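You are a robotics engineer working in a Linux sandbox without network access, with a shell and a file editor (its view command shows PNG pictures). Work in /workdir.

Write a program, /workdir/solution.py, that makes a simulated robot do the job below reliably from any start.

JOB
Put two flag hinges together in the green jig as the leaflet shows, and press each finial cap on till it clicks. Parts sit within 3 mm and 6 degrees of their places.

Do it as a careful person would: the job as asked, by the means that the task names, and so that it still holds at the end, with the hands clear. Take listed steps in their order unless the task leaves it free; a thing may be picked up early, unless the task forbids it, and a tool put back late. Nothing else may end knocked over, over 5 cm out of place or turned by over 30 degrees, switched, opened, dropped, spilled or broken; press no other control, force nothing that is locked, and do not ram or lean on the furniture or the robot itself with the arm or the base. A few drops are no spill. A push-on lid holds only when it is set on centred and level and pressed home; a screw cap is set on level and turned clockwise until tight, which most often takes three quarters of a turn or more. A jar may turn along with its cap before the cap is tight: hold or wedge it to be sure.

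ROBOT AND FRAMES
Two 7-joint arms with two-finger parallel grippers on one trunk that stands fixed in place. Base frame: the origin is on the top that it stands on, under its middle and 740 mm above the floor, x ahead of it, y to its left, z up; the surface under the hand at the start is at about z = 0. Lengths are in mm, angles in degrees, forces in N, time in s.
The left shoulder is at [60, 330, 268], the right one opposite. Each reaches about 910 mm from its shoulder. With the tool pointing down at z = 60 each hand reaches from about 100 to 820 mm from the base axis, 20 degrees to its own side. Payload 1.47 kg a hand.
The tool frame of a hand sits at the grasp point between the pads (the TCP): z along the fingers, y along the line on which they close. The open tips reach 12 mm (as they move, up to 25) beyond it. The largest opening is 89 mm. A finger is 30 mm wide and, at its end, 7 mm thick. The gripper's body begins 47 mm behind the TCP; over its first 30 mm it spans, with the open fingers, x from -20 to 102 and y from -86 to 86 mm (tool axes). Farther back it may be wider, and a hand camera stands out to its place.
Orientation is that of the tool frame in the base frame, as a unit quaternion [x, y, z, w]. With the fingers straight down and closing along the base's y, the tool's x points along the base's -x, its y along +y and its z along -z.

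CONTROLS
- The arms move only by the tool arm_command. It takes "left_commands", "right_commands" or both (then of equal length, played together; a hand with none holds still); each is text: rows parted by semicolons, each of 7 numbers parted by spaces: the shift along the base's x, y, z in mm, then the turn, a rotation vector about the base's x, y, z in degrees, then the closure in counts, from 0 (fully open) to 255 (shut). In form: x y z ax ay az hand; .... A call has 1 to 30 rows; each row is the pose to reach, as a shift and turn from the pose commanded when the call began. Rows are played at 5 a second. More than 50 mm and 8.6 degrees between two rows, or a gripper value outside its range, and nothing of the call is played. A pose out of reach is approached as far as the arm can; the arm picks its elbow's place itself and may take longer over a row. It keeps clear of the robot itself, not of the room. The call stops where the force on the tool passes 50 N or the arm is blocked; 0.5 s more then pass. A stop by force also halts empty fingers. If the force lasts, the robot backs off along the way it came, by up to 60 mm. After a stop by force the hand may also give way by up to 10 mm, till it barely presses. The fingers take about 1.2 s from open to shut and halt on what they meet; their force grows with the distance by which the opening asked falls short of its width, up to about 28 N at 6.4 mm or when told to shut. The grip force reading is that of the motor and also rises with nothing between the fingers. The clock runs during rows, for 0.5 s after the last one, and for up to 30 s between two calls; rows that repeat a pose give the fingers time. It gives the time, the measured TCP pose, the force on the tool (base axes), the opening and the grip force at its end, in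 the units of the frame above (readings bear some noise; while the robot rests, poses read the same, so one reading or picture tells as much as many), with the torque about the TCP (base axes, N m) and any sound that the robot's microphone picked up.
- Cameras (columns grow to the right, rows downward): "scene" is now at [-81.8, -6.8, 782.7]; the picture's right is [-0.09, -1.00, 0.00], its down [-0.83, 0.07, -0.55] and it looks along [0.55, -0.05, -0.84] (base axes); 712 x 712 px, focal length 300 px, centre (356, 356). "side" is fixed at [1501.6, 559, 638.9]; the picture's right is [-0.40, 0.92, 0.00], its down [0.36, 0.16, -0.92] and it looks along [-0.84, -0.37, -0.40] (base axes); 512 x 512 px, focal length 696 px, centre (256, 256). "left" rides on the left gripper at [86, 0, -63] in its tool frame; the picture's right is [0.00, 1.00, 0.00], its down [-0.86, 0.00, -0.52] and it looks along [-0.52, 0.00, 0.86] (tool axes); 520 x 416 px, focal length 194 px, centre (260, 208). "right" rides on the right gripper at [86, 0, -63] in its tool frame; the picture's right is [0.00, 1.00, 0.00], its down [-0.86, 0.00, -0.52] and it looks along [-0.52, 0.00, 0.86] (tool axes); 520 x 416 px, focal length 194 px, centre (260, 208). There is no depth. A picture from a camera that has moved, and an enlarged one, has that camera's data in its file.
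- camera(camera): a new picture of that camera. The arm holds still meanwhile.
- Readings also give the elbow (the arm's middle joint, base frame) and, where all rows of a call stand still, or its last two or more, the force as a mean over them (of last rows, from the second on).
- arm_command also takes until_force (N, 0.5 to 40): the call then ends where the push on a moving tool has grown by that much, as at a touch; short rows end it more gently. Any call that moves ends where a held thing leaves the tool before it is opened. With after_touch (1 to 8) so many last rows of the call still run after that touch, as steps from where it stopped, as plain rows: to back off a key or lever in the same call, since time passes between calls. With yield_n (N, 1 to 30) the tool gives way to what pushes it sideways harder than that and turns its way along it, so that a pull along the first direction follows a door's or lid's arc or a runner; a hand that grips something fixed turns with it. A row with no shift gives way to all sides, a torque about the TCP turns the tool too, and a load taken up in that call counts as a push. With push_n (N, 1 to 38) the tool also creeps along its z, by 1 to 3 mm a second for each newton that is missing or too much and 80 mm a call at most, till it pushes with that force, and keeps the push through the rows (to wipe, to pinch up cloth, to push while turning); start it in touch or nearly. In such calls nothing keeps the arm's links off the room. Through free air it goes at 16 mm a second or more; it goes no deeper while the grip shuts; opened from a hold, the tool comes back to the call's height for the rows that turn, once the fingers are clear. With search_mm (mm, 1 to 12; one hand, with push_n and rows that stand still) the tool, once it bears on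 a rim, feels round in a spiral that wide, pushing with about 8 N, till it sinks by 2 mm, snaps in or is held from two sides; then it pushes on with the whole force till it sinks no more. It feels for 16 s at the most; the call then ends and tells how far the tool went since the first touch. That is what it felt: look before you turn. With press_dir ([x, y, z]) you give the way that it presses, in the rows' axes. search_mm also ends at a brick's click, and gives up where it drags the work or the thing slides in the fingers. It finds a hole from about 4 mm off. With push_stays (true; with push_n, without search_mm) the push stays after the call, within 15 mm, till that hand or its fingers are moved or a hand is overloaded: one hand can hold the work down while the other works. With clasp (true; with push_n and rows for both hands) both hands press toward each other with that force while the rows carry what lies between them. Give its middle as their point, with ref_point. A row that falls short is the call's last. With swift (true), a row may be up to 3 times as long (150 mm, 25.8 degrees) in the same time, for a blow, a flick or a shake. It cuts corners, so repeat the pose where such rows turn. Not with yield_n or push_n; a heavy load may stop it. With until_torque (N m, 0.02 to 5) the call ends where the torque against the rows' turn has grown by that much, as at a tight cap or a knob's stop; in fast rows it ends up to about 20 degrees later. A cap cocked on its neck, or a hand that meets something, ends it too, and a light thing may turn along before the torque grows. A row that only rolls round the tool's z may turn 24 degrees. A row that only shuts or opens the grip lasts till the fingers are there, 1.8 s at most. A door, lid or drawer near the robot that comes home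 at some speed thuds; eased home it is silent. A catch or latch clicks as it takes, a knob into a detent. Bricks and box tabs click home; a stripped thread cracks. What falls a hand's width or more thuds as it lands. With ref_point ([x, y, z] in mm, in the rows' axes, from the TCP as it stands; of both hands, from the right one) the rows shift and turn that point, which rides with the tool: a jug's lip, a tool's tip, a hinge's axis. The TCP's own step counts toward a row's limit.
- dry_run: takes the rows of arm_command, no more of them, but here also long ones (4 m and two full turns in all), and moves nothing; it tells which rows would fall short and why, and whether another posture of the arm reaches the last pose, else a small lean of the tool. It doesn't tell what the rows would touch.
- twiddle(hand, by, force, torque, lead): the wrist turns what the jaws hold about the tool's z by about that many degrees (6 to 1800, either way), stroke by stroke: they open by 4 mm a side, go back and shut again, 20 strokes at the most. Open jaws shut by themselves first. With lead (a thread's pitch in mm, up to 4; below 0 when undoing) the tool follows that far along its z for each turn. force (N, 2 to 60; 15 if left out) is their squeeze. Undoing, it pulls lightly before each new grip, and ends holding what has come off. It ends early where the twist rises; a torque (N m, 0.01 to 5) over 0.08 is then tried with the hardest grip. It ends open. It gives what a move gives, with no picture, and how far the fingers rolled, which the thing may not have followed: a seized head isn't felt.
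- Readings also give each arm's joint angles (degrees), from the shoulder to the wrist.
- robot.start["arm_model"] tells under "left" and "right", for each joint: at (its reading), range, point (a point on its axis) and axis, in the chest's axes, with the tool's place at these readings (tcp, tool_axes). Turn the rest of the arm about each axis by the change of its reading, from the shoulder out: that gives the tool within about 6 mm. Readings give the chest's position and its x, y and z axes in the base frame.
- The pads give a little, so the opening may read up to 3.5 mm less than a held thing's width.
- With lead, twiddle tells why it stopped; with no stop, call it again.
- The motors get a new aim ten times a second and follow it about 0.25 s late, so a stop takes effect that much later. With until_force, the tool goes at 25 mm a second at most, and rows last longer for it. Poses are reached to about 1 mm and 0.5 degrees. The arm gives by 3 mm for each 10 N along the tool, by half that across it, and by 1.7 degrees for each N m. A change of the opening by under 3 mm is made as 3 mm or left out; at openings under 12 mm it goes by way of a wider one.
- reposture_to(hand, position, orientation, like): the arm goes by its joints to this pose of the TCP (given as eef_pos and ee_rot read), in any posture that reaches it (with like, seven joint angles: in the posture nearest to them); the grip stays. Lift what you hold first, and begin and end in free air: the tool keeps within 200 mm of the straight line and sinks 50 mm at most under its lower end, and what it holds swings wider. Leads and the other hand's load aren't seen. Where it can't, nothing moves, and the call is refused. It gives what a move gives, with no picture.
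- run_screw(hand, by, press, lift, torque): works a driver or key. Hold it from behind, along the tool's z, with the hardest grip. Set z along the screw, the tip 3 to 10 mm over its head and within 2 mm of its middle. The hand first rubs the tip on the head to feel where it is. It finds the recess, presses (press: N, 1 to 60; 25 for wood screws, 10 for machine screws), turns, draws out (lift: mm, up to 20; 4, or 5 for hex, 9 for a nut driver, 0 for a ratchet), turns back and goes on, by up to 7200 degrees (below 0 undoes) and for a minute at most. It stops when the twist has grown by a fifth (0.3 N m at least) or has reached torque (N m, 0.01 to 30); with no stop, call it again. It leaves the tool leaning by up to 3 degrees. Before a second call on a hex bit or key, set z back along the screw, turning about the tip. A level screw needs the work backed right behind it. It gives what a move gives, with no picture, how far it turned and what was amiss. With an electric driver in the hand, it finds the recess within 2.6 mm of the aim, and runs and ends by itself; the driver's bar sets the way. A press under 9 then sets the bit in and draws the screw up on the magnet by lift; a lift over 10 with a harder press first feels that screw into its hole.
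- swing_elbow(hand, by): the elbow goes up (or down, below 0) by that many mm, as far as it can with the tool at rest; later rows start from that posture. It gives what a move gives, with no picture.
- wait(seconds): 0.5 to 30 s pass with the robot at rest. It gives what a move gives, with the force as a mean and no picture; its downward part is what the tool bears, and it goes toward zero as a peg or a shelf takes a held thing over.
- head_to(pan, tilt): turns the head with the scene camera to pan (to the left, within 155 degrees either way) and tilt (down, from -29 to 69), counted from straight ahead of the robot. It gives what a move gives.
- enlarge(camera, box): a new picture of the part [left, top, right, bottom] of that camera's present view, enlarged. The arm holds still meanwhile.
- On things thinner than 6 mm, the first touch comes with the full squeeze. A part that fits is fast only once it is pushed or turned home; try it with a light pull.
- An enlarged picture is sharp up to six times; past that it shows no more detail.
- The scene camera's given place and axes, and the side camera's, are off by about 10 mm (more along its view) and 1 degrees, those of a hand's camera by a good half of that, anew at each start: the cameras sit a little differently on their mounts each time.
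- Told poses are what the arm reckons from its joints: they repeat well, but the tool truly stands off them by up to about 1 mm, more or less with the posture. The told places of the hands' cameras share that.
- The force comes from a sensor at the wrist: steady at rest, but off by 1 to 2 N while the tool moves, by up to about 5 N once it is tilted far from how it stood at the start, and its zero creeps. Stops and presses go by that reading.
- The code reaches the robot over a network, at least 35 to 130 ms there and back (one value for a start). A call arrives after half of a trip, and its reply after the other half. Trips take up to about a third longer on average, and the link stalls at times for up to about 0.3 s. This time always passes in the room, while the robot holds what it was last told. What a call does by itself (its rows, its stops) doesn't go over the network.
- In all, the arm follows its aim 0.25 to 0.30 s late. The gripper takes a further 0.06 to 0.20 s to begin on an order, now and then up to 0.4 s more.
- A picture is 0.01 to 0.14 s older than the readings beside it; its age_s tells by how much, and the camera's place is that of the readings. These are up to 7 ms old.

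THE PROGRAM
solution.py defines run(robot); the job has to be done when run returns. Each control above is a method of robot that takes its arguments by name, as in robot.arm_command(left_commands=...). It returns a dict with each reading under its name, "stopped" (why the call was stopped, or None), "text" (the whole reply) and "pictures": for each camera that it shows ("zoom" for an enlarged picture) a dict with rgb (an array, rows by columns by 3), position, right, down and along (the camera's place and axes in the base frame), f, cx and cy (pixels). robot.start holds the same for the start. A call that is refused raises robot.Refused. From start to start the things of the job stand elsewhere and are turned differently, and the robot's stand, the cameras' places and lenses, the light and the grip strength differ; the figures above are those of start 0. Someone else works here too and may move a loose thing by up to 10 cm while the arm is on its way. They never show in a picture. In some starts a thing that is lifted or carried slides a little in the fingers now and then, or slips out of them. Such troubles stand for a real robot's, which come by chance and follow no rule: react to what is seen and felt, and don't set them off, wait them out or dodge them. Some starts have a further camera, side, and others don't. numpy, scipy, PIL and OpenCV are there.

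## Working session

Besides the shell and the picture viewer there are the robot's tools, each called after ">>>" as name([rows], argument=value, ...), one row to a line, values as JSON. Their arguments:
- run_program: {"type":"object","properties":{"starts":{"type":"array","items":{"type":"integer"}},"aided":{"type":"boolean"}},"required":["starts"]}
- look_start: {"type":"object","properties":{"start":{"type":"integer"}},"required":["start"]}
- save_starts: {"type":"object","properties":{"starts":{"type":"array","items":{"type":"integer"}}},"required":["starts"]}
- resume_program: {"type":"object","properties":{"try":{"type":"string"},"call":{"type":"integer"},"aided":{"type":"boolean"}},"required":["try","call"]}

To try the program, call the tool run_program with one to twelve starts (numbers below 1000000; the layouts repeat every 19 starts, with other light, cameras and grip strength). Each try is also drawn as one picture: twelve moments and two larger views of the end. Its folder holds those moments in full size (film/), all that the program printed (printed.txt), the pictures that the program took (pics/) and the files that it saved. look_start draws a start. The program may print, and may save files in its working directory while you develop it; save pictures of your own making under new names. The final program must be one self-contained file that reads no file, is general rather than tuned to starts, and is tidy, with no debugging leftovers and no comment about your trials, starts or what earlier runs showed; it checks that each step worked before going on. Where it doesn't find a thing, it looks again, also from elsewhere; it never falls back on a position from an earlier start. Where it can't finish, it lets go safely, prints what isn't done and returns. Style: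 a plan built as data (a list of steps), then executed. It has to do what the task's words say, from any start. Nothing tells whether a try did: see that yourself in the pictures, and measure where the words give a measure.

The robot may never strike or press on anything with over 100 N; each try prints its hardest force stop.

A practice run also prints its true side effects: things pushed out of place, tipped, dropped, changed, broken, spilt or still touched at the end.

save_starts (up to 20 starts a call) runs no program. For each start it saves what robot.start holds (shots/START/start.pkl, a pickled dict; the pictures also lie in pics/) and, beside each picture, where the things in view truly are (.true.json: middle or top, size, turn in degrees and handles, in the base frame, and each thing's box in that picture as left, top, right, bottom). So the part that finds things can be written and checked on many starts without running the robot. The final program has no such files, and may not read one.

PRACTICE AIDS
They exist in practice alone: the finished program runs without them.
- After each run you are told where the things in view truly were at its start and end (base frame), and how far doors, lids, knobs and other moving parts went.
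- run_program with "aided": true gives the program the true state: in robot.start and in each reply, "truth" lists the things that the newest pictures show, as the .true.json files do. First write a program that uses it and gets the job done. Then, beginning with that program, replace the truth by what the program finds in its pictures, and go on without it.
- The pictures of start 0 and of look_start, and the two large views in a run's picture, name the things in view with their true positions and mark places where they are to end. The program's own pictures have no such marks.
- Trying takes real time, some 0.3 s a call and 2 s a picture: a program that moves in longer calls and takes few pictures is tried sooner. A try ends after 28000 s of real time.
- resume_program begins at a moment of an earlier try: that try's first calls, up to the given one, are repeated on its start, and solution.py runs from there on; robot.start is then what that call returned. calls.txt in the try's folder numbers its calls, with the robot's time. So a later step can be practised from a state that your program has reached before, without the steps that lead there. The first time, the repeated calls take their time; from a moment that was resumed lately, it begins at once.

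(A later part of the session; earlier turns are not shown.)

```bash
cd /workdir; cat src/p0_head.py src/p1_geometry.py src/p2_shapes.py; cat dev/lib.py dev/sub.py dev/rec.py dev/t_job.py
```

```text
"""Puts two flag hinges together in the green jig."""

import itertools
import re
from collections.abc import Callable
from contextlib import contextmanager, suppress
from dataclasses import dataclass, replace
from functools import cached_property, lru_cache

import cv2
import numpy as np
from scipy.spatial.transform import Rotation


# ---------------------------------------------------------------- poses and shapes

X, Y, Z = np.eye(3)


def unit(v):
    v = np.asarray(v, float)
    return v / np.maximum(np.linalg.norm(v, axis=-1, keepdims=True), 1e-9)


def grid(*ticks):
    return np.stack(np.meshgrid(*ticks), -1).reshape(-1, len(ticks)).astype(float)


def pose(place=(0, 0, 0), axes=None):
    """A 4 x 4 pose from a place and a rotation matrix."""
    T = np.eye(4)
    T[:3, 3] = place
    if axes is not None:
        T[:3, :3] = axes
    return T


def shift(x=0.0, y=0.0, z=0.0):
    return pose((x, y, z))


def turn(axis, degrees):
    return pose(axes=cv2.Rodrigues(unit(axis) * np.radians(degrees))[0])


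def inverse(T):
    return pose(-T[:3, 3] @ T[:3, :3], T[:3, :3].T)


def carry(T, points):
    """Points given in the frame T, in the frame that T is given in."""
    return np.asarray(points, float) @ T[:3, :3].T + T[:3, 3]


def frame(place, z, x):
    """The pose with this z axis whose x axis comes nearest to x."""
    z = unit(z)
    y = unit(np.cross(z, x))
    return pose(place, np.column_stack([np.cross(y, z), y, z]))


def heading(v):
    return np.degrees(np.arctan2(v[1], v[0]))


def angle_between(a, b):
    return np.degrees(np.arccos(np.clip(unit(a) @ unit(b), -1, 1)))


def rotation_vector(A, B):
    """The turn in degrees, about the outer axes, that takes pose A to pose B."""
    return Rotation.from_matrix(B[:3, :3] @ A[:3, :3].T).as_rotvec(degrees=True)


def distance(A, B):
    return float(np.linalg.norm(A[:3, 3] - B[:3, 3]))


def between(A, B, step):
    """Poses on the straight way from A to B, at most step mm and 8 degrees apart; the last is B."""
    spin = rotation_vector(A, B)
    count = max(1, int(np.ceil(max(distance(A, B) / step, np.linalg.norm(spin) / 8))))
    return [pose(A[:3, 3] + (B[:3, 3] - A[:3, 3]) * part, cv2.Rodrigues(np.radians(spin * part))[0] @ A[:3, :3])
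            for part in np.arange(1, count + 1) / count]


@dataclass
class Solid:
    """A box, or a tube about its z axis: what blocks sight and motion."""
    at: np.ndarray
    half: np.ndarray
    round: bool = False
    bore: float = 0.0

    def clearance(self, points):
        q = np.abs((points - self.at[:3, 3]) @ self.at[:3, :3])
        if self.round:
            q = np.stack([np.hypot(q[..., 0], q[..., 1]), q[..., 2]], -1) - self.half[1:]
        else:
            q -= self.half
        outside = np.maximum(q, 0)
        return np.sqrt((outside * outside).sum(-1)) + np.minimum(q.max(-1), 0)

    @cached_property
    def corners(self):
        count, reach = (16, 1.0) if self.round else (4, np.sqrt(2))
        angles = np.pi / 4 + 2 * np.pi * np.arange(count) / count
        return carry(self.at, self.half * [(reach * np.cos(a), reach * np.sin(a), z) for a in angles for z in (-1, 1)])

    def skin(self, spacing):
        """Points all over its surface, no farther apart than spacing."""
        ticks = [np.linspace(-1, 1, max(int(np.ceil(2 * h / spacing)), 2 * self.round) + 1) for h in self.half]
        grid = np.stack(np.meshgrid(*ticks), -1).reshape(-1, 3)
        grid = grid[np.abs(grid).max(1) > 0.999]
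        if self.round:
            grid[:, :2] = unit(grid[:, :2]) * np.abs(grid[:, :2]).max(1, keepdims=True)
        return carry(self.at, grid * self.half)

    def hides(self, points, eye, grow):
        """Which of the points this solid, grown a little, hides from the eye."""
        p = (points - self.at[:3, 3]) @ self.at[:3, :3]
        d = (eye - points) @ self.at[:3, :3] + 1e-9
        half = self.half + grow
        ends = np.stack([(-half - p) / d, (half - p) / d])
        near, far = ends.min(0), ends.max(0)
        if not self.round:
            return np.maximum(near.max(1), 0) < np.minimum(far.min(1), 1)
        a, b, c = (d[:, :2] ** 2).sum(1), (p * d)[:, :2].sum(1), (p[:, :2] ** 2).sum(1)

        def span(radius):
            root = np.sqrt(np.maximum(b * b - a * (c - radius ** 2), 0))
            return (-b - root) / a, (-b + root) / a

        enter, leave = span(half[0])
        enter = np.maximum(np.maximum(enter, near[:, 2]), 0)
        leave = np.minimum(np.minimum(leave, far[:, 2]), 1)
        hidden = enter < leave
        if self.bore:
            bore_enter, bore_leave = span(self.bore - grow)
            hidden &= (enter < bore_enter) | (leave > bore_leave)
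        return hidden


class Shape:
    """A thing's solids and the edges that show in a picture of it."""

    def __init__(self, spacing):
        self.spacing = spacing
        self.solids = []
        self.creases = np.zeros((0, 4, 3))      # point, tangent, the normals of both faces
        self.rounded = np.zeros(0, bool)        # the creases that show only where they are part of the outline
        self.flanks = np.zeros((0, 6))          # axis x, axis y, radius, z, normal r, normal z

    def steps(self, length, least=1):
        count = max(least, int(length / self.spacing + 0.37))
        return (np.arange(count)[:, None] + 0.5) / count

    def crease(self, points, tangents, normal_a, normal_b, at=np.eye(4), rounded=False):
        rows = np.stack(np.broadcast_arrays(points, tangents, normal_a, normal_b), 1) @ at[:3, :3].T
        rows[:, 0] += at[:3, 3]
        self.creases = np.concatenate([self.creases, rows])
        self.rounded = np.append(self.rounded, [rounded] * len(rows))

    def line(self, a, b, normal_a, normal_b, at=np.eye(4)):
        a, b = np.array(a, float), np.array(b, float)
        self.crease(a + (b - a) * self.steps(np.linalg.norm(b - a)), unit(b - a), normal_a, normal_b, at)
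        return self

    def circle(self, radius, normal_a, normal_b, at, rounded=False):
        """A crease round the z axis of at; the normals are given as (radial, z)."""
        angle = 2 * np.pi * self.steps(2 * np.pi * radius, 8)
        out = np.cos(angle) * X + np.sin(angle) * Y
        self.crease(radius * out, np.cross(Z, out), normal_a[0] * out + normal_a[1] * Z,
                    normal_b[0] * out + normal_b[1] * Z, at, rounded)
        return self

    def lathe(self, profile, sharp, x=0.0, y=0.0, rounded=()):
        """Edges of a turned profile of (radius, z), anticlockwise; sharp and rounded list its creases."""
        profile = np.array(profile, float)
        runs = np.roll(profile, -1, 0) - profile
        normals = unit(runs[:, ::-1] * [1, -1])
        for i in (*sharp, *rounded):
            self.circle(profile[i, 0], normals[i - 1], normals[i], shift(x, y, profile[i, 1]), i in rounded)
        for corner, run, normal in zip(profile, runs, normals):
            if normal[0] > 0.2:
                rows = [[x, y, *p, *normal] for p in corner + run * self.steps(np.linalg.norm(run))]
                self.flanks = np.concatenate([self.flanks, rows])
        return self

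    def prism(self, x0, x1, section, at=np.eye(4), foot=True):
        """Edges of an anticlockwise (y, z) section drawn out along x; its first side is its foot."""
        corners = np.array([[0, y, z] for y, z in section], float)
        normals = unit(np.cross(np.roll(corners, -1, 0) - corners, X))
        for i, corner in enumerate(corners):
            after = corners[(i + 1) % len(corners)]
            if foot or i > 1:
                self.line(corner + x0 * X, corner + x1 * X, normals[i - 1], normals[i], at)
            if foot or i > 0:
                self.line(corner + x0 * X, after + x0 * X, normals[i], -X, at)
                self.line(corner + x1 * X, after + x1 * X, normals[i], X, at)
        return self

    def block(self, low, high, at=np.eye(4)):
        low, high = np.array(low, float), np.array(high, float)
        self.solids.append(Solid(at @ pose((low + high) / 2), np.abs(high - low) / 2))
        return self

    def box(self, low, high, at=np.eye(4)):
        """A block with its edges."""
        (x0, y0, z0), (x1, y1, z1) = low, high
        return self.block(low, high, at).prism(x0, x1, [(y0, z0), (y1, z0), (y1, z1), (y0, z1)], at)

    def tube(self, radius, z0, z1, bore=0.0, at=np.eye(4)):
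        half = np.array([radius, radius, (z1 - z0) / 2])
        self.solids.append(Solid(at @ shift(z=(z0 + z1) / 2), half, True, bore))
        return self

    def rod(self, a, b, radius):
        run = np.subtract(b, a)
        return self.tube(radius, 0, np.linalg.norm(run), at=frame(a, run, (0.53, 0.67, 0.19)))

    @cached_property
    def bounds(self):
        """The box round all solids."""
        corners = np.concatenate([solid.corners for solid in self.solids])
        return Solid(pose((corners.min(0) + corners.max(0)) / 2), np.ptp(corners, axis=0) / 2)

    @cached_property
    def radius(self):
        return float(np.linalg.norm(self.bounds.half))

    @lru_cache(maxsize=64)
    def skin(self, spacing):
        return np.concatenate([s.skin(spacing) for s in self.solids])

    def clearance(self, points):
        return np.min([s.clearance(points) for s in self.solids], 0)

    def hides(self, points, eye, grow):
        return np.any([s.hides(points, eye, grow) for s in self.solids], 0)

    def edges(self, eye):
        """All edge points and tangents for this eye, and which of them it sees."""
        points, tangents, normal_a, normal_b = self.creases.transpose(1, 0, 2)
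        sight = unit(eye - points)
        away, toward = np.sort([(sight * normal_a).sum(1), (sight * normal_b).sum(1)], 0)
        found = [(points, tangents, (toward > 0.03) & ((away < 0.03) | ~self.rounded))]
        x, y, radius, z, normal_r, normal_z = self.flanks.T
        reach = np.hypot(eye[0] - x, eye[1] - y) + 1e-9
        cosine = (radius - normal_z * (eye[2] - z) / normal_r) / reach
        for side in (-1, 1):
            angle = np.arctan2(eye[1] - y, eye[0] - x) + side * np.arccos(np.clip(cosine, -1, 1))
            c, s = np.cos(angle), np.sin(angle)
            found.append((np.column_stack([x + radius * c, y + radius * s, z]),
                          np.column_stack([-normal_z * c, -normal_z * s, normal_r]), np.abs(cosine) < 0.9))
        points, tangents, facing = (np.concatenate(column) for column in zip(*found))
        return points, tangents, facing & ~self.hides(points, eye, -0.08)


@dataclass(eq=False)
class Kind:
    """What is known of a sort of thing. A part's frame lies at the middle of its axis, z along it."""
    name: str
    shape: Shape
    count: int = 1
    height: float = 0.0
    reversible: bool = False                    # it is the same either way up
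    round: bool = False                         # it is the same at any turn about its axis
    rests: tuple = ()                           # its poses at rest on a top, the upright one first
    leans: tuple = ()                           # degrees by which it may lean when something props it
    tint: tuple = ()                            # weights of log red, green, blue by which it stands out


@dataclass(eq=False)
class Thing:
    kind: Kind
    at: np.ndarray
    score: float = 0.0

    @property
    def shape(self):
        return self.kind.shape

    @property
    def middle(self):
        return carry(self.at, self.shape.bounds.at[:3, 3])

    @property
    def lowest(self):
        return carry(self.at, self.shape.skin(4))[:, 2].min()

    def offset_from(self, other):
        """How far the ends of a part's axis, and its middle, are at the most from those of another."""
        marks = np.array([-0.5 * Z, 0.5 * Z]) * max(self.kind.height, 20)
        mine, theirs = carry(self.at, marks), carry(other.at, marks)
        ends = min(np.linalg.norm(mine - theirs[::way], axis=1).max() for way in (1, -1)[:1 + self.kind.reversible])
        return max(ends, np.linalg.norm(self.middle - other.middle))

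    def placed(self, at):
        return Thing(self.kind, at, self.score)

    def clearance(self, points):
        return self.shape.clearance(carry(inverse(self.at), points))

    def hides(self, points, eye, grow=0.5):
        rays, middle = eye - points, self.middle
        along = np.clip(((middle - points) * rays).sum(1) / (rays * rays).sum(1), 0, 1)
        near = np.linalg.norm(points + along[:, None] * rays - middle, axis=1) < self.shape.radius + grow
        if near.any():
            local = inverse(self.at)
            near[near] = self.shape.hides(carry(local, points[near]), carry(local, eye), grow)
        return near


def obstacle(shape, at=np.eye(4)):
    return Thing(Kind("robot", shape), at)


def clearance(points, obstacles, enough):
    """Each point's distance from the table and the obstacles; exact only up to enough."""
    found = points[..., 2].copy()
    for thing in obstacles:
        local, box = carry(inverse(thing.at), points), thing.shape.bounds
        near = (np.abs(local - box.at[:3, 3]) < box.half + enough).all(-1)
        if near.any():
            found[near] = np.minimum(found[near], thing.shape.clearance(local[near]))
    return found


class Cloud:
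    """Points on a moving body, in groups that each need so much room."""

    def __init__(self, *groups):
        self.points = np.concatenate([points for points, _ in groups])
        self.needs = np.concatenate([np.full(len(points), need) for points, need in groups])
        cells, cell_of = np.unique(np.round(self.points / 16), axis=0, return_inverse=True)
        self.cells, self.cell_of = 16 * cells, cell_of.ravel()

    def room(self, poses, obstacles, enough):
        """The room that is to spare at each pose, up to enough."""
        axes, places = poses[:, :3, :3], poses[:, :3, 3]
        enough_for_all = enough + self.needs.max()
        coarse = clearance(self.cells @ axes.transpose(0, 2, 1) + places[:, None], obstacles, enough_for_all + 14)
        i, j = np.nonzero(coarse[:, self.cell_of] - 14 - self.needs < enough)
        points = np.einsum("nij,nj->ni", axes[i], self.points[j]) + places[i]
        room = np.full(len(poses), float(enough))
        np.minimum.at(room, i, clearance(points, obstacles, enough_for_all) - self.needs[j])
        return room


# ---------------------------------------------------------------- the things of the job

JIG_TOP, SOCKET_FLOOR, SOCKET_X = 17.0, 8.0, 68.0
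PIN_HEAD = 10.0
PIN_HOLES, WASHER_PEGS = [(-72, -35, 4), (-22, -35, 4)], [(30, -35, 26), (78, -35, 26)]


def jig_shape():
    shape = Shape(3).box((-140, -32, 0), (140, 32, JIG_TOP))
    for end in (np.eye(4), turn(Z, 180)):
        for x0, x1 in ((108, 126), (-126, -108)):
            shape.block((x0, 2, JIG_TOP), (x1, 11, 30), end).block((x0, 4.2, JIG_TOP), (x1, 11, 34), end)
            shape.prism(x0, x1, [(2, JIG_TOP), (11, JIG_TOP), (11, 34), (4.2, 34), (2, 30)], end)
        shape.block((-28, 2, JIG_TOP), (28, 11, 78), end).block((-28, 4.2, JIG_TOP), (28, 11, 82), end)
< truncated lines 365-516 >
...:
            q=((p+.5)*k-.5)
            cv2.circle(im,(int(q[0]*16),int(q[1]*16)),14,(0,255,0) if b>.5 and abs(a)<1 else (0,0,255),-1,cv2.LINE_AA,4)
    if label: cv2.putText(im,label,(4,14),0,.5,(0,255,255),1)
    return im
def sheet(ims,cols,out='/workdir/dev/v.png'):
    H=max(i.shape[0] for i in ims);W=max(i.shape[1] for i in ims)
    ims=[np.pad(i,((0,H-i.shape[0]),(0,W-i.shape[1]),(0,0))) for i in ims]
    while len(ims)%cols: ims.append(ims[0]*0)
    cv2.imwrite(out,np.vstack([np.hstack(ims[i:i+cols]) for i in range(0,len(ims),cols)]))
def six(T): return np.r_[T[:3,3],Rotation.from_matrix(T[:3,:3]).as_rotvec(degrees=True)]
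def fitdims(views,thing,build,dims,free,blur=1.0,others=()):
    "one Gauss-Newton step on the named dimensions"
    A=[];B=[];W=[]
    sh=build(**dims); sh2=[build(**{**dims,k:dims[k]+1e-4}) for k in free]
    for v in views:
        eye=carry(inverse(thing.at),v.eye)
        P,T,seen=sh.edges(eye); P=carry(thing.at,P);T=T@thing.at[:3,:3].T
        seen&=v.sees(P,others)
        if not seen.any(): continue
        px=v.project(P[seen]); n=unit(v.project(P[seen]+.1*T[seen])-px)[:,::-1]*[1,-1]
        m,tr=v.misfit(px,n,blur)
        A.append(np.stack([((v.project(carry(thing.at,s.edges(eye)[0][seen]))-px)*n).sum(1)/1e-4 for s in sh2],1));B.append(m);W.append(tr)
    A,B,W=map(np.concatenate,(A,B,W))
    d=np.linalg.solve((A.T*W)@A+np.eye(len(free))*1.,(A.T*W)@B)
    for k,x in zip(free,d): dims[k]+=x
    thing.shape=build(**dims)
    return np.sqrt((W*B*B).sum()/W.sum())
def show(d): print({k:round(float(v),2) for k,v in d.items()})
def truth_of(s):
    out={}
    for f in glob.glob(f'/workdir/shots/{s%19}/pics/*.true.json')+glob.glob(f'/workdir/shots/{s%19+19}/pics/*.true.json'):
        j=json.load(open(f))
        for t in (j if isinstance(j,list) else j['things']): out[(t['name'],*np.round(np.array(t['centre'])/3))]=t
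    return list(out.values())
def records(d):
    f=open(d+'/rec.pkl','rb'); start=pickle.load(f); R=[]
    while True:
        try: R.append(pickle.load(f))
        except EOFError: return start,R
def unslim(r): return {**r,'pictures':{k:{**p,'rgb':cv2.imdecode(p['rgb'],1)} for k,p in r.get('pictures',{}).items()}}
class Fake:
    class Refused(Exception): pass
    def __init__(s,start): s.start=start
def views_of(d,want=None):
    "rig and {call number: View (with .arm,.tool,.gap,.truth,.joints)}"
    start,R=records(d); rig=Rig(Fake(start)); V={}; n=start.get('first',0)
    for name,kw,r in R:
        if isinstance(r,str): continue
        n+=1
        if name in('camera','enlarge'):
            if want is not None and n not in want: continue
            arm={a.side:a for a in rig.arms}.get(kw['camera'])
            v=View(list(unslim(r)['pictures'].values())[0],arm.mount if arm else Mount(),rig.bodies() if arm else ())
            v.arm=arm; v.truth=r.get('truth'); v.n=n; v.whole=name=='camera'
            if arm: v.tool=arm.at; v.gap=arm.gap; v.joints=arm.joints
            V[n]=v
        else: rig.readings.update(r)
    return rig,V
def rundir(s): return sorted(glob.glob(f'/workdir/runs/*_start{s}'))[-1]
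def calib(V,rig):
    out=[]
    for arm in rig.arms:
        vs=[v for v in V.values() if v.arm is arm and not v.whole][:4]
        for v in vs: v.robot_parts=[]; v.told=arm.camera
        F=[obstacle(FINGER,finger_frames(v.gap)[i%2]) for i,v in enumerate(vs)]
        out.append(fit_mount(vs,F)); arm.F=F
        for v in vs: del V[v.n]
    return np.array(out)
def true_things(V):
    T={}
    for v in V.values():
        for t in v.truth or (): T[(t['name'],*np.round(np.array(t['centre'])/4))]=t
    return list(T.values())
def survey_data(s):
    "calibrated tiles and a bench with the fixtures (cached)"
    rig,V=views_of(glob.glob(f'/workdir/runs/00[89]_start{s}')[0]); TT=true_things(V); f=f'/tmp/sv{s}.pkl'
    FX=(JIG,LEAFLET,PIN_BOARD,LEAF_BOARD); b=Bench()
    W=[v for v in V.values() if v.arm and v.whole]; T=[V[v.n+1] for v in W]
    if not os.path.exists(f):
        calib(V,rig)
        J=b.find_fixture(W,JIG,np.array([250,0]),600); b.things.append(J)
        fit(T,{J:ON_TOP_NEARLY},mounts={a.mount:SWIVEL for a in rig.arms},blurs=(6,5,4,3,3,2,2,1.5,1.5,1,1))
        for k,nm in zip(FX[1:],('hinge pair','pin board','leaf board')):
            t=[t for t in TT if nm in t['name']][-1]; B=Thing(k,level_poses(np.array([[*t['centre'][:2],t['yaw']]]))[0]); fit(W+T,{B:ON_TOP},b.things); b.things.append(B)
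        fit(T,{t:ON_TOP for t in b.tops},mounts={a.mount:SWIVEL for a in rig.arms})
        pickle.dump(([a.mount.error for a in rig.arms],[t.at for t in b.things]),open(f,'wb'))
    E,A=pickle.load(open(f,'rb'))
    for a,e in zip(rig.arms,E): a.mount.error=e
    for v in T: v.__dict__.pop('free',None)
    b.things=[Thing(k,a) for k,a in zip(FX,A)]
    return b,T,[t for t in TT if KN.get(t['name']) in PARTS]
def at_state(run,n,want=None,state_run=None):
    "Fitter in a saved state, and the run's views on its mounts"
    d=f'/workdir/runs/{run}'; rig,V=views_of(d,want); F=Fitter(rig.robot); load_state(F,f'/workdir/runs/{state_run or run}/state_{n}.pkl')
    for a,b in zip(rig.arms,F.rig.arms): a.mount.error=b.mount.error
    return F,V
def draw_strays(v,things,extra=()):
    S=Strays(v,things); im=draw(v,[*things,*extra]); im[S.edges]=(255,255,0); return im
def crop(v,im,p,r,k=1,size=250):
    c=(v.project(np.array(p,float))+.5)*k-.5; z=size/(2*r*v.scale(np.array(p,float))*k)
    return cv2.warpAffine(im,np.array([[z,0,size/2-z*c[0]],[0,z,size/2-z*c[1]]]),(size,size),flags=cv2.INTER_CUBIC)
def state(run,n):
    d=glob.glob(f'/workdir/runs/{run}*')[0]; st=pickle.load(open(d+'/rec.pkl','rb')); F=Fitter(Fake(st)); load_state(F,f'{d}/state_{n}.pkl'); return F
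def loads(run,kinds=None):
    "(n, in-hand view, load, true centre in the tool frame, truth, tool)"
    d=f'/workdir/runs/{run}'; L=[]; f=open(d+'/loads.pkl','rb')
    while True:
        try: L.append(pickle.load(f))
        except EOFError: break
    L=[l for l in L if not kinds or l[1] in kinds]
    F,V=at_state(run,max(int(x.split('_')[-1][:-4]) for x in glob.glob(d+'/state_*')),{l[0] for l in L}); out=[]
    for n,k,at,w in L:
        v=V[n]; t=Thing(ALLK[k],at); c=[x for x in v.truth or () if KN.get(x['name']) is t.kind]
        x=min(c,key=lambda x:np.linalg.norm(x['centre']-carry(v.tool,t.middle)),default=None)
        out.append((n,v.arm.in_hand(v,[obstacle(gripper_shape(round(w))),*(obstacle(FINGER,a) for a in finger_frames(w))]),t,x and carry(inverse(v.tool),x['centre']),x,v.tool))
    return out
def plan_view(F,c,r=200,size=500,extra=()):
    im=np.full((size,size,3),255,np.uint8); k=size/2/r
    def dots(P,col):
        for p in P: cv2.circle(im,(int(size/2-(p[1]-c[1])*k),int(size/2-(p[0]-c[0])*k)),1,col,-1)
    for t in [*F.mover.shoulders.values(),*TRUNK]: dots(carry(t.at,t.shape.skin(8)),(200,200,200))
    for t in F.bench.things: dots(carry(t.at,t.shape.skin(4)),(0,0,255) if t.kind in PARTS else (0,150,0))
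    for P in extra: dots(P,(255,0,0))
    return im
def last(r): return max(int(x.split('_')[-1][:-4]) for x in glob.glob(f'/workdir/runs/{r}/state_*'))
def why(F,part,goal,top=14):
    from collections import Counter
    grips,pick=F.planner.picks(part,goal); M=F.mover; C=Counter()
    for g in grips:
        at=part.at@g.at; cloud=closing_cloud(g.pinch.width,g.opening)
        for arm in F.rig.arms:
            obs=[M.shoulders[arm],*M.obstacles(arm)]; r=[cloud.room(at[None],[o],3)[0] for o in obs]; i=int(np.argmin(r))
            if cloud.room(at[None],[],3)[0]<-.6: w='table'
            elif r[i]<-.6: w=f'{obs[i].kind.name}{i}'
            elif pick(g,arm): w='OK '+arm.side
            elif not any(True for _ in M.postures(arm,at[None],np.zeros(1))): w='no posture'
            else: w='sweep'
            C[(g.pinch.width,w)]+=1
    print(sorted(C.items()))
def texts(run,*N):
    f=open(f'/workdir/runs/{run}/rec.pkl','rb'); pickle.load(f); n=0
    while n<max(N):
        r=pickle.load(f); n+= not isinstance(r[2],str)
        if n in N and not isinstance(r[2],str):
            h=r[1].get('hand') or ('left' if 'left_commands' in r[1] else 'right')
            print(n,r[0],h,r[2].get(h+'_eef_pos'),r[2].get(h+'_joint angles'),[l for l in r[2]['text'].split('\n') if not l.startswith(('left_','right_','time_s','chest','head pan')) and 'joints allow' not in l])
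def timeline(run,name,tol=2.5,lo=0,hi=1e9):
    f=open(f'/workdir/runs/{run}/rec.pkl','rb'); pickle.load(f); n=0; seen=[]
    while n<hi:
        try: r=pickle.load(f)
        except EOFError: break
        if isinstance(r[2],str): continue
        n+=1
        for t in r[2].get('truth') or ():
            if name in t['name'] and all(np.linalg.norm(np.subtract(t['centre'],c))>tol for c in seen):
                seen.append(t['centre'])
                if n>=lo: print(n,r[0][:4],t['centre'],t.get('yaw'),t.get('tilt'),end='; ')
    print()
def sub(path,a,b,n=1):
    if '/' not in path:
        import glob; path=glob.glob(f'/workdir/src/{path}*')[0]
    s=open(path).read(); assert s.count(a)>=1,(path,a); open(path,'w').write(s.replace(a,b,n))
def cut(path,a,b,new):
    import glob; path=glob.glob(f'/workdir/src/{path}*')[0]
    s=open(path).read(); i=s.index(a); j=s.index(b,i+1) if b else len(s); open(path,'w').write(s[:i]+new+s[j:])


# ---- development recorder
import pickle, time, contextlib, traceback
np.set_printoptions(precision=1, suppress=True, linewidth=170)
def six(T): return np.r_[T[:3,3],Rotation.from_matrix(T[:3,:3]).as_rotvec(degrees=True)]
class Recorder:
    def __init__(s, robot):
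        s._r=robot; s.start=robot.start; s.Refused=robot.Refused; s.n=0; s.f=open('rec.pkl','wb'); s.c=open('cmds.txt','w')
        pickle.dump(robot.start,s.f); s.truth=None; s.seen={}
    def __getattr__(s, name):
        def call(**kw):
            try: r=getattr(s._r,name)(**kw)
            except s.Refused as e:
                pickle.dump((name,kw,str(e)),s.f); print('REFUSED',name,str(e)[:200]); raise
            s.n+=1
            if r.get('truth'): s.truth=r['truth']; s.seen.update({(t['name'],*np.round(np.array(t['centre'])/4)):t for t in s.truth})
            slim={**r,'pictures':{k:{**p,'rgb':cv2.imencode('.png',p['rgb'],[cv2.IMWRITE_PNG_COMPRESSION,1])[1]} for k,p in r.get('pictures',{}).items()}}
            pickle.dump((name,kw,slim),s.f); s.f.flush()
            h=kw.get('hand') or ('left' if 'left_commands' in kw else 'right' if 'right_commands' in kw else None)
            if h:
                rows=kw.get(h+'_commands','').split(';')
                extra=[l for l in r['text'].split('\n') if not l.startswith(('left','right','time_s','chest','head pan'))]
                print(s.n,r['time_s'],name[:4],h[0],len(rows),rows[-1],{k:v for k,v in kw.items() if k in('until_force','push_n','search_mm','yield_n')} or '','->',r[h+'_eef_pos'],'F',r[h+'_contact_force'],'gap',r[h+'_finger_gap'],r[h+'_gripper_force'],'dq %.0f'%np.abs(np.subtract(kw['like'],r[h+'_joint angles'])).max() if 'like' in kw else '','STOP' if r['stopped'] else '',' '.join(extra)[:400],file=s.c)
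            else: print(s.n,name,kw,file=s.c)
            s.c.flush()
            return r
        return call
def recorded(main):
    def run(robot):
        t=time.time()
        with contextlib.redirect_stdout(open('out.txt','w',buffering=1)):
            try: main(Recorder(robot))
            except Exception: print(traceback.format_exc())
            print('wall %.0f cpu %.0f'%(time.time()-t,time.process_time()))
    return run
KN={'headed hinge pin':PIN,'flag leaf':LEAF,'red thrust ring':RING,'brass washer':WASHER,'black finial cap':CAP,'wooden pin board':PIN_BOARD,'wooden leaf board':LEAF_BOARD,'flag hinge pair leaflet':LEAFLET}
def desc(t): return '%s %s tilt %.0f s%.1f'%(t.kind.name,t.middle.round(1),angle_between(t.at[:3,2],Z),t.score)
def compare(robot,bench):
    for t in bench.things:
        c=[x for x in robot.seen.values() if KN.get(x['name']) is t.kind]
        if c: x=min(c,key=lambda x:np.linalg.norm(x['centre']-t.middle)); print(desc(t),'| off',(t.middle-x['centre']).round(1),'tilt',x.get('tilt'))
        else: print(desc(t))
ROBOT=None
def log(*a): print('  ',ROBOT.n if ROBOT else '',*a)
def log_transfer(t):
    log('transfer',t.arm.side,desc(t.part),'w',t.grip.pinch.width,t.grip.opening,'hold',inverse(t.grip.at)[:3,3],'tilts %.0f %.0f'%tuple(np.sign(s.at[2,0]+1e-6)*angle_between(s.at[:3,2],-Z) for s in(t.pick,t.put)),'cost %.1f'%t.cost,'to',t.end[:3,3].round(),'cpu %.0f'%time.process_time())
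ALLK={k.name:k for k in PARTS+FIXTURES}
def save_state(F):
    b=F.bench; n=F.rig.robot.n
    pickle.dump(dict(things=[(t.kind.name,t.at,t.score) for t in b.things],mounted={SEATS.index(k):b.things.index(t) for k,t in b.mounted.items()},
        errors=[a.mount.error for a in F.rig.arms],closure=[a.closure for a in F.rig.arms],working=[a.side for a in F.mover.working],n=n,extra=getattr(F,'pressed',None),
        parked={a.side:[(t.at,[(s.at,s.half,s.round) for s in t.shape.solids]) for t in v] for a,v in F.mover.parked.items()},
        readings={k:v for k,v in F.rig.readings.items() if k not in('pictures','truth')}),open(f'state_{n}.pkl','wb'))
def load_state(F,path):
    d=pickle.load(open(path,'rb')); b=F.bench
    b.things=[Thing(ALLK[k],a,sc) for k,a,sc in d['things']]; b.mounted={SEATS[k]:b.things[i] for k,i in d['mounted'].items()}
    for a,e,c in zip(F.rig.arms,d['errors'],d['closure']):
        a.mount.error=e; a.closure=c; F.mover.parked[a]=[]
        for at,so in d['parked'][a.side]:
            sh=Shape(1); sh.solids=[Solid(*x) for x in so]; F.mover.parked[a].append(obstacle(sh,at))
    F.rig.readings.update(d['readings']); F.mover.working=[a for a in F.rig.arms if a.side in d['working']]; F.rig.robot.n=d['n']
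    for a in F.rig.arms: a.aim=a.at
def fitter(robot,resume=None):
    global ROBOT
    ROBOT=robot
    if resume: robot.start=pickle.load(open(f'/workdir/runs/{resume[0]}/rec.pkl','rb')); robot.f.seek(0); robot.f.truncate(); pickle.dump({**robot.start,'first':resume[1]},robot.f)
    F=Fitter(robot)
    if resume: load_state(F,f'/workdir/runs/{resume[0]}/state_{resume[1]}.pkl')
    return F
def log_step(F,step):
    print('==',F.rig.robot.n,step.title,F.rig.readings['time_s'])
    if F.bench.all(JIG): F.pressed=PLAN.index(step); save_state(F)
    if step is PLAN[2]: compare(F.rig.robot,F.bench)
def job(robot,resume=None):
    F=fitter(robot,resume); steps=list(PLAN)
    if resume:
        steps=steps[pickle.load(open(f'/workdir/runs/{resume[0]}/state_{resume[1]}.pkl','rb'))['extra'] or resume[2]:]
        F.lookout.examined=set(F.bench.things); F.clicked={s:False for s in F.bench.mounted}
    while steps and perform(F,steps[0]): steps.pop(0)
    F.stand_clear()
    print('RESULT',"Not done: "+steps[0].title if steps else 'ok',F.rig.readings['time_s'],'clicks',F.rig.clicks)
def log_load(arm,load):
    if ROBOT: pickle.dump((ROBOT.n,load.kind.name,load.at,arm.grip.pinch.width),open('loads.pkl','ab'))
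run=recorded(job)
```

```bash
cd /workdir; cat src/p5_robot.py src/p6_motion.py
```

```text
# ---------------------------------------------------------------- the robot

WIDEST = 88.9
LINK_RADIUS = 48.0
REFUSED = "the robot refused the move"


class Trouble(Exception):
    """A step did not work out."""


def seen_from(picture, at):
    return {**picture, "position": at[:3, 3], "right": at[:3, 0], "along": at[:3, 2]}


class Chain:
    """The kinematics of one arm, for many postures at a time."""

    def __init__(self, start, side):
        model, origin, axes = start["arm_model"][side], start["chest position"], np.array(start["chest axes"])
        self.zero = np.array(model["at"], float)
        self.points = np.array(model["point"]) @ axes + origin
        self.axes = unit(np.array(model["axis"]) @ axes)
        self.crosses = [np.cross(np.eye(3), axis) for axis in self.axes]
        tool_axes = np.array(model["tool_axes"]) @ axes
        self.tool = frame(np.array(model["tcp"]) @ axes + origin, tool_axes[2], tool_axes[0])
        self.shoulder = self.points[1]
        low, high = np.array(model["range"], float).T
        self.low, self.high = low + [10, 10, 10, 43, 10, 10, 14], high - [10, 10, 10, 14, 10, 25, 14]

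    def forward(self, joints):
        """The tool's poses, and a point on each joint's axis and its direction."""
        angles = np.radians(joints - self.zero)[:, :, None, None]
        turned, moved = np.tile(np.eye(3), (len(joints), 1, 1)), np.zeros((len(joints), 3))
        points, axes = [], []
        for j, cross in enumerate(self.crosses):
            points.append(turned @ self.points[j] + moved)
            axes.append(turned @ self.axes[j])
            turned = turned @ (np.eye(3) + np.sin(angles[:, j]) * cross + (1 - np.cos(angles[:, j])) * (cross @ cross))
            moved = points[-1] - turned @ self.points[j]
        poses = np.tile(np.eye(4), (len(joints), 1, 1))
        poses[:, :3, :3], poses[:, :3, 3] = turned, moved
        return poses @ self.tool, np.stack(points, 1), np.stack(axes, 1)

    def solve(self, poses, seeds, stiff=2):
        """Postures near the seeds for these poses, and which of them get there; the stiff joint hardly turns."""
        joints = np.array(seeds, float)
        ease = np.where(np.arange(7) == stiff, 0.1, 1.0)
        open_ = np.arange(len(joints))
        for _ in range(40):
            at, points, axes = self.forward(joints[open_])
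            spin = Rotation.from_matrix(poses[open_, :3, :3] @ at[:, :3, :3].transpose(0, 2, 1)).as_rotvec()
            error = np.hstack([(poses[open_, :3, 3] - at[:, :3, 3]) / 300, spin])
            slopes = np.concatenate([np.cross(axes, at[:, None, :3, 3] - points) / 300, axes], 2) * ease[:, None]
            system = slopes.transpose(0, 2, 1) @ slopes + 1e-3 * np.eye(6)
            step = np.degrees(slopes @ np.linalg.solve(system, error[..., None]))[..., 0] * ease
            moved = joints[open_] + step * 20 / np.maximum(np.abs(step).max(1, keepdims=True), 20)
            moved[:, 6] = (moved[:, 6] + 180) % 360 - 180
            moved[:, :6] = np.clip(moved[:, :6], self.low[:6], self.high[:6])
            joints[open_] = moved
            open_ = open_[np.abs(error).max(1) > 1e-3]
            if not len(open_):
                break
        reached = (joints[:, 6] > self.low[6]) & (joints[:, 6] < self.high[6])
        reached[open_] = False
        return joints, reached

    def seeds(self, poses, swing=0.0):
        """Postures that face these poses with the elbow up, swung aside by some degrees."""
        seeds = np.tile([0, 0, swing, 110, 0, 70, 0.0], (len(poses), 1))
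        seeds[:, 0] = heading((poses[:, :3, 3] - self.shoulder).T) * self.axes[0, 2] - swing
        return seeds

    def spine(self, joints):
        """Points along the middle of the links' housings, from the shoulder to the flange."""
        tool, points, axes = self.forward(joints)
        _, shoulder, upper, elbow, _, wrist, _ = points.transpose(1, 0, 2)
        across = axes.transpose(1, 0, 2) * self.axes[0, 2]
        up, back = unit(upper - shoulder), -tool[:, :3, 2]
        fore = axes[:, 4] * np.sign(((elbow - wrist) * axes[:, 4]).sum(1, keepdims=True))
        return np.array([
            shoulder + 70 * across[1], shoulder + 70 * across[1] + 120 * up, shoulder + 160 * up, shoulder + 270 * up,
            elbow + 15 * across[3], elbow - 75 * across[3], wrist + 260 * fore - 70 * across[3], wrist + 235 * fore,
            wrist + 110 * fore, wrist + 65 * fore + 38 * across[5], wrist + 38 * across[5], wrist - 22 * across[5],
            tool[:, :3, 3] + 250 * back, tool[:, :3, 3] + 170 * back])


class Arm:
    """One arm with its gripper and camera."""

    def __init__(self, rig, side):
        self.rig, self.side = rig, side
        self.chain = Chain(rig.robot.start, side)
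        self.first_picture = rig.robot.start["pictures"][side]
        self.camera = inverse(self.at) @ View(self.first_picture, Mount()).told
        self.mount = Mount(carry(inverse(self.camera), 8 * Z))
        self.aim, self.closure = self.at, 0     # what it was last told
        self.load, self.grip = None, None       # the part in its fingers, in the tool frame, and how it took it

    def reading(self, name):
        return np.array(self.rig.readings[f"{self.side}_{name}"], float)

    @property
    def at(self):
        return pose(self.reading("eef_pos"), Rotation.from_quat(self.reading("ee_rot")).as_matrix())

    @property
    def joints(self):
        return self.reading("joint angles")

    @property
    def gap(self):
        return float(self.reading("finger_gap"))

    def spans(self, width):
        return max(width - 4.5, 1.4) < self.gap < width + 2.5

    def holds(self):
        return self.load is not None and self.gap > max(1.4, 0.4 * self.grip.pinch.width)

    def body(self):
        """The arm as it stands, from the shoulder out to the fingers."""
        spine, links = self.chain.spine(self.joints[None])[:, 0], Shape(1).tube(66, -100, 56, at=pose(self.chain.shoulder))
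        for a, b in zip(spine, spine[1:]):
            beyond = 0.6 * LINK_RADIUS * unit(b - a)
            links.rod(a - beyond, b + beyond, LINK_RADIUS)
        return [obstacle(links), obstacle(gripper_shape(round(self.gap)), self.at),
                *(obstacle(FINGER, self.at @ at) for at in finger_frames(self.gap))]

    def note_aim(self, target, strayed):
        there = distance(self.at, target) < 2.5 and np.linalg.norm(rotation_vector(self.at, target)) < 1.5
        self.aim = target if there and not strayed else self.at

    def play(self, poses, **options):
        """Moves through the poses; tells why it stopped early, if it did."""
        for first in range(0, len(poses), 30):
            some = poses[first:first + 30]
            rows = [(*(p[:3, 3] - self.aim[:3, 3]), *rotation_vector(self.aim, p)) for p in some]
            text = "; ".join(" ".join(f"{v:.2f}" for v in row) + f" {self.closure}" for row in rows)
            stopped = self.rig.call("arm_command", **{f"{self.side}_commands": text}, **options)
            self.note_aim(some[-1], stopped or "push_n" in options)
            if stopped:
                return stopped
        return None

    def line(self, target, step=25.0, **options):
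        """Moves straight to a pose, by step mm a row."""
        return self.play(between(self.aim, target, step), **options)

    def bear_on(self, step):
        """Shifts the aim of a hand that leans on something, and so stands off its aim."""
        aim = pose(step) @ self.aim
        stopped = self.play([aim])
        self.aim = self.at if stopped else aim
        return stopped

    def set_gap(self, gap):
        self.closure = int(np.clip(round(255 * (1 - gap / WIDEST)), 0, 255))
        return self.play([self.aim])

    def swing(self, joints, target):
        """Goes by the joints to a pose."""
        stopped = self.rig.call("reposture_to", hand=self.side, position=target[:3, 3].tolist(), like=joints.tolist(),
                                orientation=Rotation.from_matrix(target[:3, :3]).as_quat().tolist())
        self.note_aim(target, stopped)
        return stopped

    def whole_view(self):
        """The camera as it stands now, to tell what it would see."""
        return View(seen_from(self.first_picture, self.at @ self.camera), self.mount, self.rig.bodies())

    def view(self, point=None, radius=None):
        """A picture from the hand's camera: all of it, or enlarged to so many mm round a point."""
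        if point is None:
            picture = self.rig.robot.camera(camera=self.side)["pictures"][self.side]
        else:
            whole = self.whole_view()
            half = whole.size / 2 * np.clip(2 * radius * whole.scale(point) / whole.size[1], 1 / 6, 1)
            middle = np.clip(whole.project(point), half, whole.size - half)
            box = np.round([*(middle - half), *(middle + half)]).astype(int).tolist()
            picture = self.rig.robot.enlarge(camera=self.side, box=box)["pictures"]["zoom"]
        return View(picture, self.mount, self.rig.bodies())

    def in_hand(self, view, robot_parts):
        """The same view in the tool's frame."""
        return View(seen_from(view.picture, self.camera), self.mount, robot_parts)


class Rig:
    """The robot, with its latest readings."""

    def __init__(self, robot):
        self.robot = robot
        self.readings = dict(robot.start)
        self.clicks = 0         # how many it has heard
        self.arms = [Arm(self, "left"), Arm(self, "right")]

    def call(self, control, **arguments):
        try:
            self.readings.update(getattr(self.robot, control)(**arguments))
        except self.robot.Refused:
            return REFUSED
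        self.clicks += bool(re.search("heard:.*(snap|click)", self.readings["text"]))
        return self.readings["stopped"]

    def other(self, arm):
        return self.arms[arm is self.arms[0]]

    def bodies(self):
        return [*TRUNK, *self.arms[0].body(), *self.arms[1].body()]


# ---------------------------------------------------------------- moving clear of things

SPARE = 22.0            # the room that a hand keeps on its way through the air
HIGH = 500.0            # a TCP height from which a hand overlooks all that stands on the table


@lru_cache(maxsize=64)
def hand_cloud(gap):
    return Cloud(*hand_points(gap))


def hand_points(gap):
    fingers = np.concatenate([carry(at, FINGER.skin(5)) for at in finger_frames(gap)])
    return (fingers, 0.0), (gripper_shape(gap).skin(10), 4.0), (BRACKET.skin(7), 2.0)


class Mover:
    """Finds postures and ways that keep an arm clear of the things on the bench, and goes them."""

    def __init__(self, rig, bench):
        self.rig, self.bench = rig, bench
        self.working = list(rig.arms)                           # the arms that are not parked
        self.parked = {arm: arm.body() for arm in rig.arms}     # each arm where it rests
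        self.balked = None                                      # the arm whose last way was cut short
        self.random = np.random.default_rng(0)
        swept = Shape(1).tube(118, -55, 60).tube(70, -110, 0)   # by a shoulder as it turns
        self.shoulders = {arm: obstacle(swept, pose(arm.chain.shoulder)) for arm in rig.arms}

    def obstacles(self, arm):
        """All that is in this arm's way while the other one is parked."""
        return [*TRUNK, HEAD, *self.parked[self.rig.other(arm)], *self.bench.things]

    def hand_room(self, arm, cloud, poses, enough):
        return cloud.room(np.asarray(poses), [self.shoulders[arm], *self.obstacles(arm)], enough)

    def link_room(self, arm, joints):
        """The room round beads all along the arm, for each posture."""
        spine = arm.chain.spine(joints)
        beads = np.concatenate([spine[:1], *(spine[:-1] + np.diff(spine, axis=0) * k / 3 for k in (1, 2, 3))])
        return np.minimum(clearance(beads, self.obstacles(arm), 100), 100).T - LINK_RADIUS

    def postures(self, arm, poses, costs):
        """Those poses that the arm can take, the cheapest first: pose, joints and cost."""
        within = np.linalg.norm(poses[:, :3] @ [0, 0, -247, 1] - arm.chain.shoulder, axis=1) < 720
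        poses, costs = poses[within], costs[within]
        if not len(poses):
            return
        for swings in ((0,), (-45, 45), (-85, 85)):
            every = np.concatenate([poses] * len(swings))
            joints, reached = arm.chain.solve(every, np.concatenate([arm.chain.seeds(poses, s) for s in swings]))
            if not reached.any():
                continue
            every, joints = every[reached], joints[reached]
            room = self.link_room(arm, joints).min(1)
            margin = np.minimum(joints - arm.chain.low, arm.chain.high - joints).min(1)
            total = (np.tile(costs, len(swings))[reached] + np.abs(joints - arm.joints).max(1) / 120
                     + np.abs(joints[:, 2]) / 30 + np.maximum(15 - margin, 0) / 8 + np.maximum(35 - room, 0) / 10)
            for i in np.argsort(total):
                if room[i] > 14:
                    yield every[i], joints[i], total[i]

    def follow(self, arm, poses, joints):
        """The postures for poses near one that the arm takes with these joints; None if one is out of reach."""
        found, reached = arm.chain.solve(np.asarray(poses), np.tile(joints, (len(poses), 1)))
        good = reached.all() and np.abs(found - joints).max() < 60 and self.link_room(arm, found).min() > 10
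        return found if good else None

    def is_clear(self, arm, cloud, stops):
        """Whether the way by the joints through these postures is clear."""
        joints = np.concatenate([np.linspace(a, b, int((np.abs(b - a) / [2, 2, 2, 2, 4, 4, 6]).max()) + 2)
                                 for a, b in zip(stops, stops[1:])])
        room = self.link_room(arm, joints)
        if (room < np.minimum(np.minimum(room[0], room[-1]) - 2, SPARE)).any():
            return False
        poses = arm.chain.forward(joints)[0]
        gone = np.cumsum(np.linalg.norm(np.diff(poses[:, :3, 3], axis=0, prepend=poses[:1, :3, 3]), axis=1))
        room = self.hand_room(arm, cloud, poses, SPARE + 10)
        first, last = (min(0.7 * end, end - 1) for end in room[[0, -1]])
        return (room >= np.minimum(np.minimum(first + 0.1 * gone, last + 0.1 * (gone[-1] - gone)), SPARE)).all()

    def raised(self, arm, joints, height, stiff=2):
        """A posture like this one with the hand at least so high, drawn in where it has to be."""
        at = arm.chain.forward(joints[None])[0][0]
        if at[2, 3] > height - 20:
            return []
        inward = unit((arm.chain.shoulder - at[:3, 3]) * [1, 1, 0])
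        poses = np.array([pose((height - at[2, 3]) * Z + drawn * inward) @ at for drawn in (0, 50, -50, 120, -120)])
        found, reached = arm.chain.solve(poses, np.tile(joints, (len(poses), 1)), stiff)
        return list(found[reached][:1])

    @staticmethod
    def facing(arm, joints):
        return heading(arm.chain.forward(joints[None])[1][0, 5] - arm.chain.shoulder)

    @staticmethod
    def upright(arm, facing, roll):
        """The posture that faces this way with the hand high, drawn in and pointing down."""
        return np.array([np.clip(facing, -160, 160) * arm.chain.axes[0, 2], -34, 0, 111, 0, 103, roll])

    def ways(self, arm, start, goal):
        """Ways from one posture to another, the lowest first."""
        for height in (0, 150, 200, 250, 320, 390, 460):
            up, down = self.raised(arm, start, height), self.raised(arm, goal, height)
            if up or down or not height:
                yield [start, *up, *down, goal]
        for first, last in itertools.product((0, 250, 400), repeat=2):
            up, down = self.raised(arm, start, first), self.raised(arm, goal, last)
            yield [start, *up, *(self.upright(arm, self.facing(arm, q), q[6]) for q in (start, goal)), *down, goal]

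    def detour(self, arm, cloud, start, goal):
        """Grows clear ways out of two postures at random, low ones first, till two join; None if they do not."""
        random, trees = self.random, ([[start]], [[goal]])
        top = arm.chain.forward(np.array([start, goal]))[0][:, 2, 3].max()
        for side, ceiling in zip(itertools.cycle((0, 1)), np.linspace(250, 800, 1500)):
            mine, others = trees[side], trees[1 - side]
            way, other = mine[random.integers(len(mine))], others[random.integers(len(others))]
            step = random.uniform(0, 0.6) * (other[-1] - way[-1]) + random.normal(0, [14, 14, 5, 14, 20, 20, 30])
            joints = np.clip(way[-1] + random.uniform(0.3, 1) * step, arm.chain.low, arm.chain.high)
            at = arm.chain.forward(joints[None])[0]
            if (at[0, 2, 3] < max(ceiling, top) and self.link_room(arm, joints[None]).min() > SPARE
                    and self.hand_room(arm, cloud, at, SPARE + 11)[0] > SPARE + 10
                    and self.is_clear(arm, cloud, [way[-1], joints])):
                count = next(i for i, stop in enumerate(way, 1) if self.is_clear(arm, cloud, [stop, joints]))
                mine.append([*way[:count], joints])
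                other = min(others, key=lambda other: np.abs(other[-1] - joints).max())
                if self.is_clear(arm, cloud, [joints, other[-1]]):
                    return (mine[-1] + other[::-1])[::1 - 2 * side]
        return None

    def hop(self, arm, joints, target=None):
        """Swings to a posture; where the robot refuses that, by shorter swings, or at last gently along a line."""
        target = arm.chain.forward(joints[None])[0][0] if target is None else target
        size = np.abs(joints - arm.joints)
        stopped = REFUSED if size[0] > 80 else arm.swing(joints, target)
        if stopped == REFUSED and size.max() > 16:
            self.hop(arm, (arm.joints + joints) / 2)
            if np.abs(joints - arm.joints).max() < 0.8 * size.max():
                return self.hop(arm, joints, target)
        elif stopped == REFUSED:
            stopped = arm.line(target, until_force=8) or distance(arm.at, target) > 10 and "it fell short"
            log("LINE instead", stopped)
        if stopped:
            raise Trouble(f"the {arm.side} arm stopped on its way: {stopped}")

    def go(self, arm, target, joints):
        """Takes the hand through the air to a pose, in about this posture."""
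        groups = list(hand_points(round(arm.gap)))
        if arm.load:
            groups.append((carry(arm.load.at, arm.load.shape.skin(8)), 0.0))
        cloud = Cloud(*groups)
        usual = () if self.balked is arm else self.ways(arm, arm.joints, joints)
        stops = next((way for way in usual if self.is_clear(arm, cloud, way)), None)
        stops = stops or self.detour(arm, cloud, arm.joints, joints)
        self.balked = arm if stops else None
        if not stops:
            raise Trouble(f"the {arm.side} arm has no clear way")
        for stop in stops[1:-1]:
            self.hop(arm, stop)
        self.hop(arm, joints, target)
        self.balked = None

    def take_posture(self, arm, joints):
        self.go(arm, arm.chain.forward(joints[None])[0][0], joints)

    def roll(self, arm, angle):
        """Turns the last joint alone."""
        if abs(angle - arm.joints[6]) > 10:
            self.take_posture(arm, np.append(arm.joints[:6], angle))

    def rise(self, arm):
        """Lifts a hand over all that may stand on the table, with no turn of the shoulder."""
        for joints in self.raised(arm, arm.joints, HIGH, stiff=0):
            self.take_posture(arm, joints)
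        self.parked[arm] = arm.body()

    def park(self, arm):
        """Rests an arm high up, turned as far to its own side as there is room."""
        if arm not in self.working:
            return
        needed = min(self.link_room(arm, arm.joints[None]).min(), SPARE)
        for facing in np.sign(arm.chain.shoulder[1]) * np.array([100, 75, 50, 30, 10, -10]):
            joints = self.upright(arm, facing, np.clip(arm.joints[6], -90, 90))
            with suppress(Trouble):
                if self.link_room(arm, joints[None]).min() >= needed:
                    self.take_posture(arm, joints)
                    break
        self.working.remove(arm)
        self.parked[arm] = arm.body()

    def travel(self, arm, target, joints):
        """Parks the other arm and takes this one to a pose."""
        self.park(self.rig.other(arm))
        self.working = [arm]
        self.go(arm, target, joints)

    def lookouts(self, arm, point, away, shun):
        """Poses from which the hand's camera sees a point from so far, with what each costs."""
        sights = [(turn(Z, azimuth) @ turn(Y, lean))[:3, 2] for lean, count in ((0, 1), (18, 6), (34, 8), (50, 10))
                  for azimuth in np.arange(count) * 360 / count]
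        poses, costs = [], []
        for sight in sights:
            eye = point + away * sight
            ring = point + 30 * sight + 25 * np.array([X, -X, Y, -Y, 0 * X])
            hidden = np.any([thing.hides(ring, eye) for thing in self.obstacles(arm)], 0).mean()
            stale = sum(angle_between(sight, old - point) < 20 for old in shun)
            for spin in range(0, 360, 45):
                poses.append(frame(eye, -sight, turn(Z, spin)[:3, 0]) @ turn(Y, 8) @ pose(-arm.camera[:3, 3]))
                costs.append(angle_between(sight, Z) / 10 + 12 * hidden + 6 * stale)
        poses, costs = np.array(poses), np.array(costs)
        clear = self.hand_room(arm, hand_cloud(round(arm.gap)), poses, SPARE + 1) > SPARE
        return poses[clear], costs[clear] + 3 * (arm not in self.working)

    def face(self, point, away, shun=(), arms=()):
        """Brings a hand's camera to bear on a point, if it can from elsewhere than the eyes to shun."""
        options = [(cost, arm, target, joints) for arm in arms or self.rig.arms for target, joints, cost in
                   itertools.islice(self.postures(arm, *self.lookouts(arm, point, away, shun)), 2)]
        for _, arm, target, joints in sorted(options, key=lambda option: option[0]):
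            with suppress(Trouble):
                self.travel(arm, target, joints)
                return arm
        raise Trouble("no camera can be brought to bear on the place")
```

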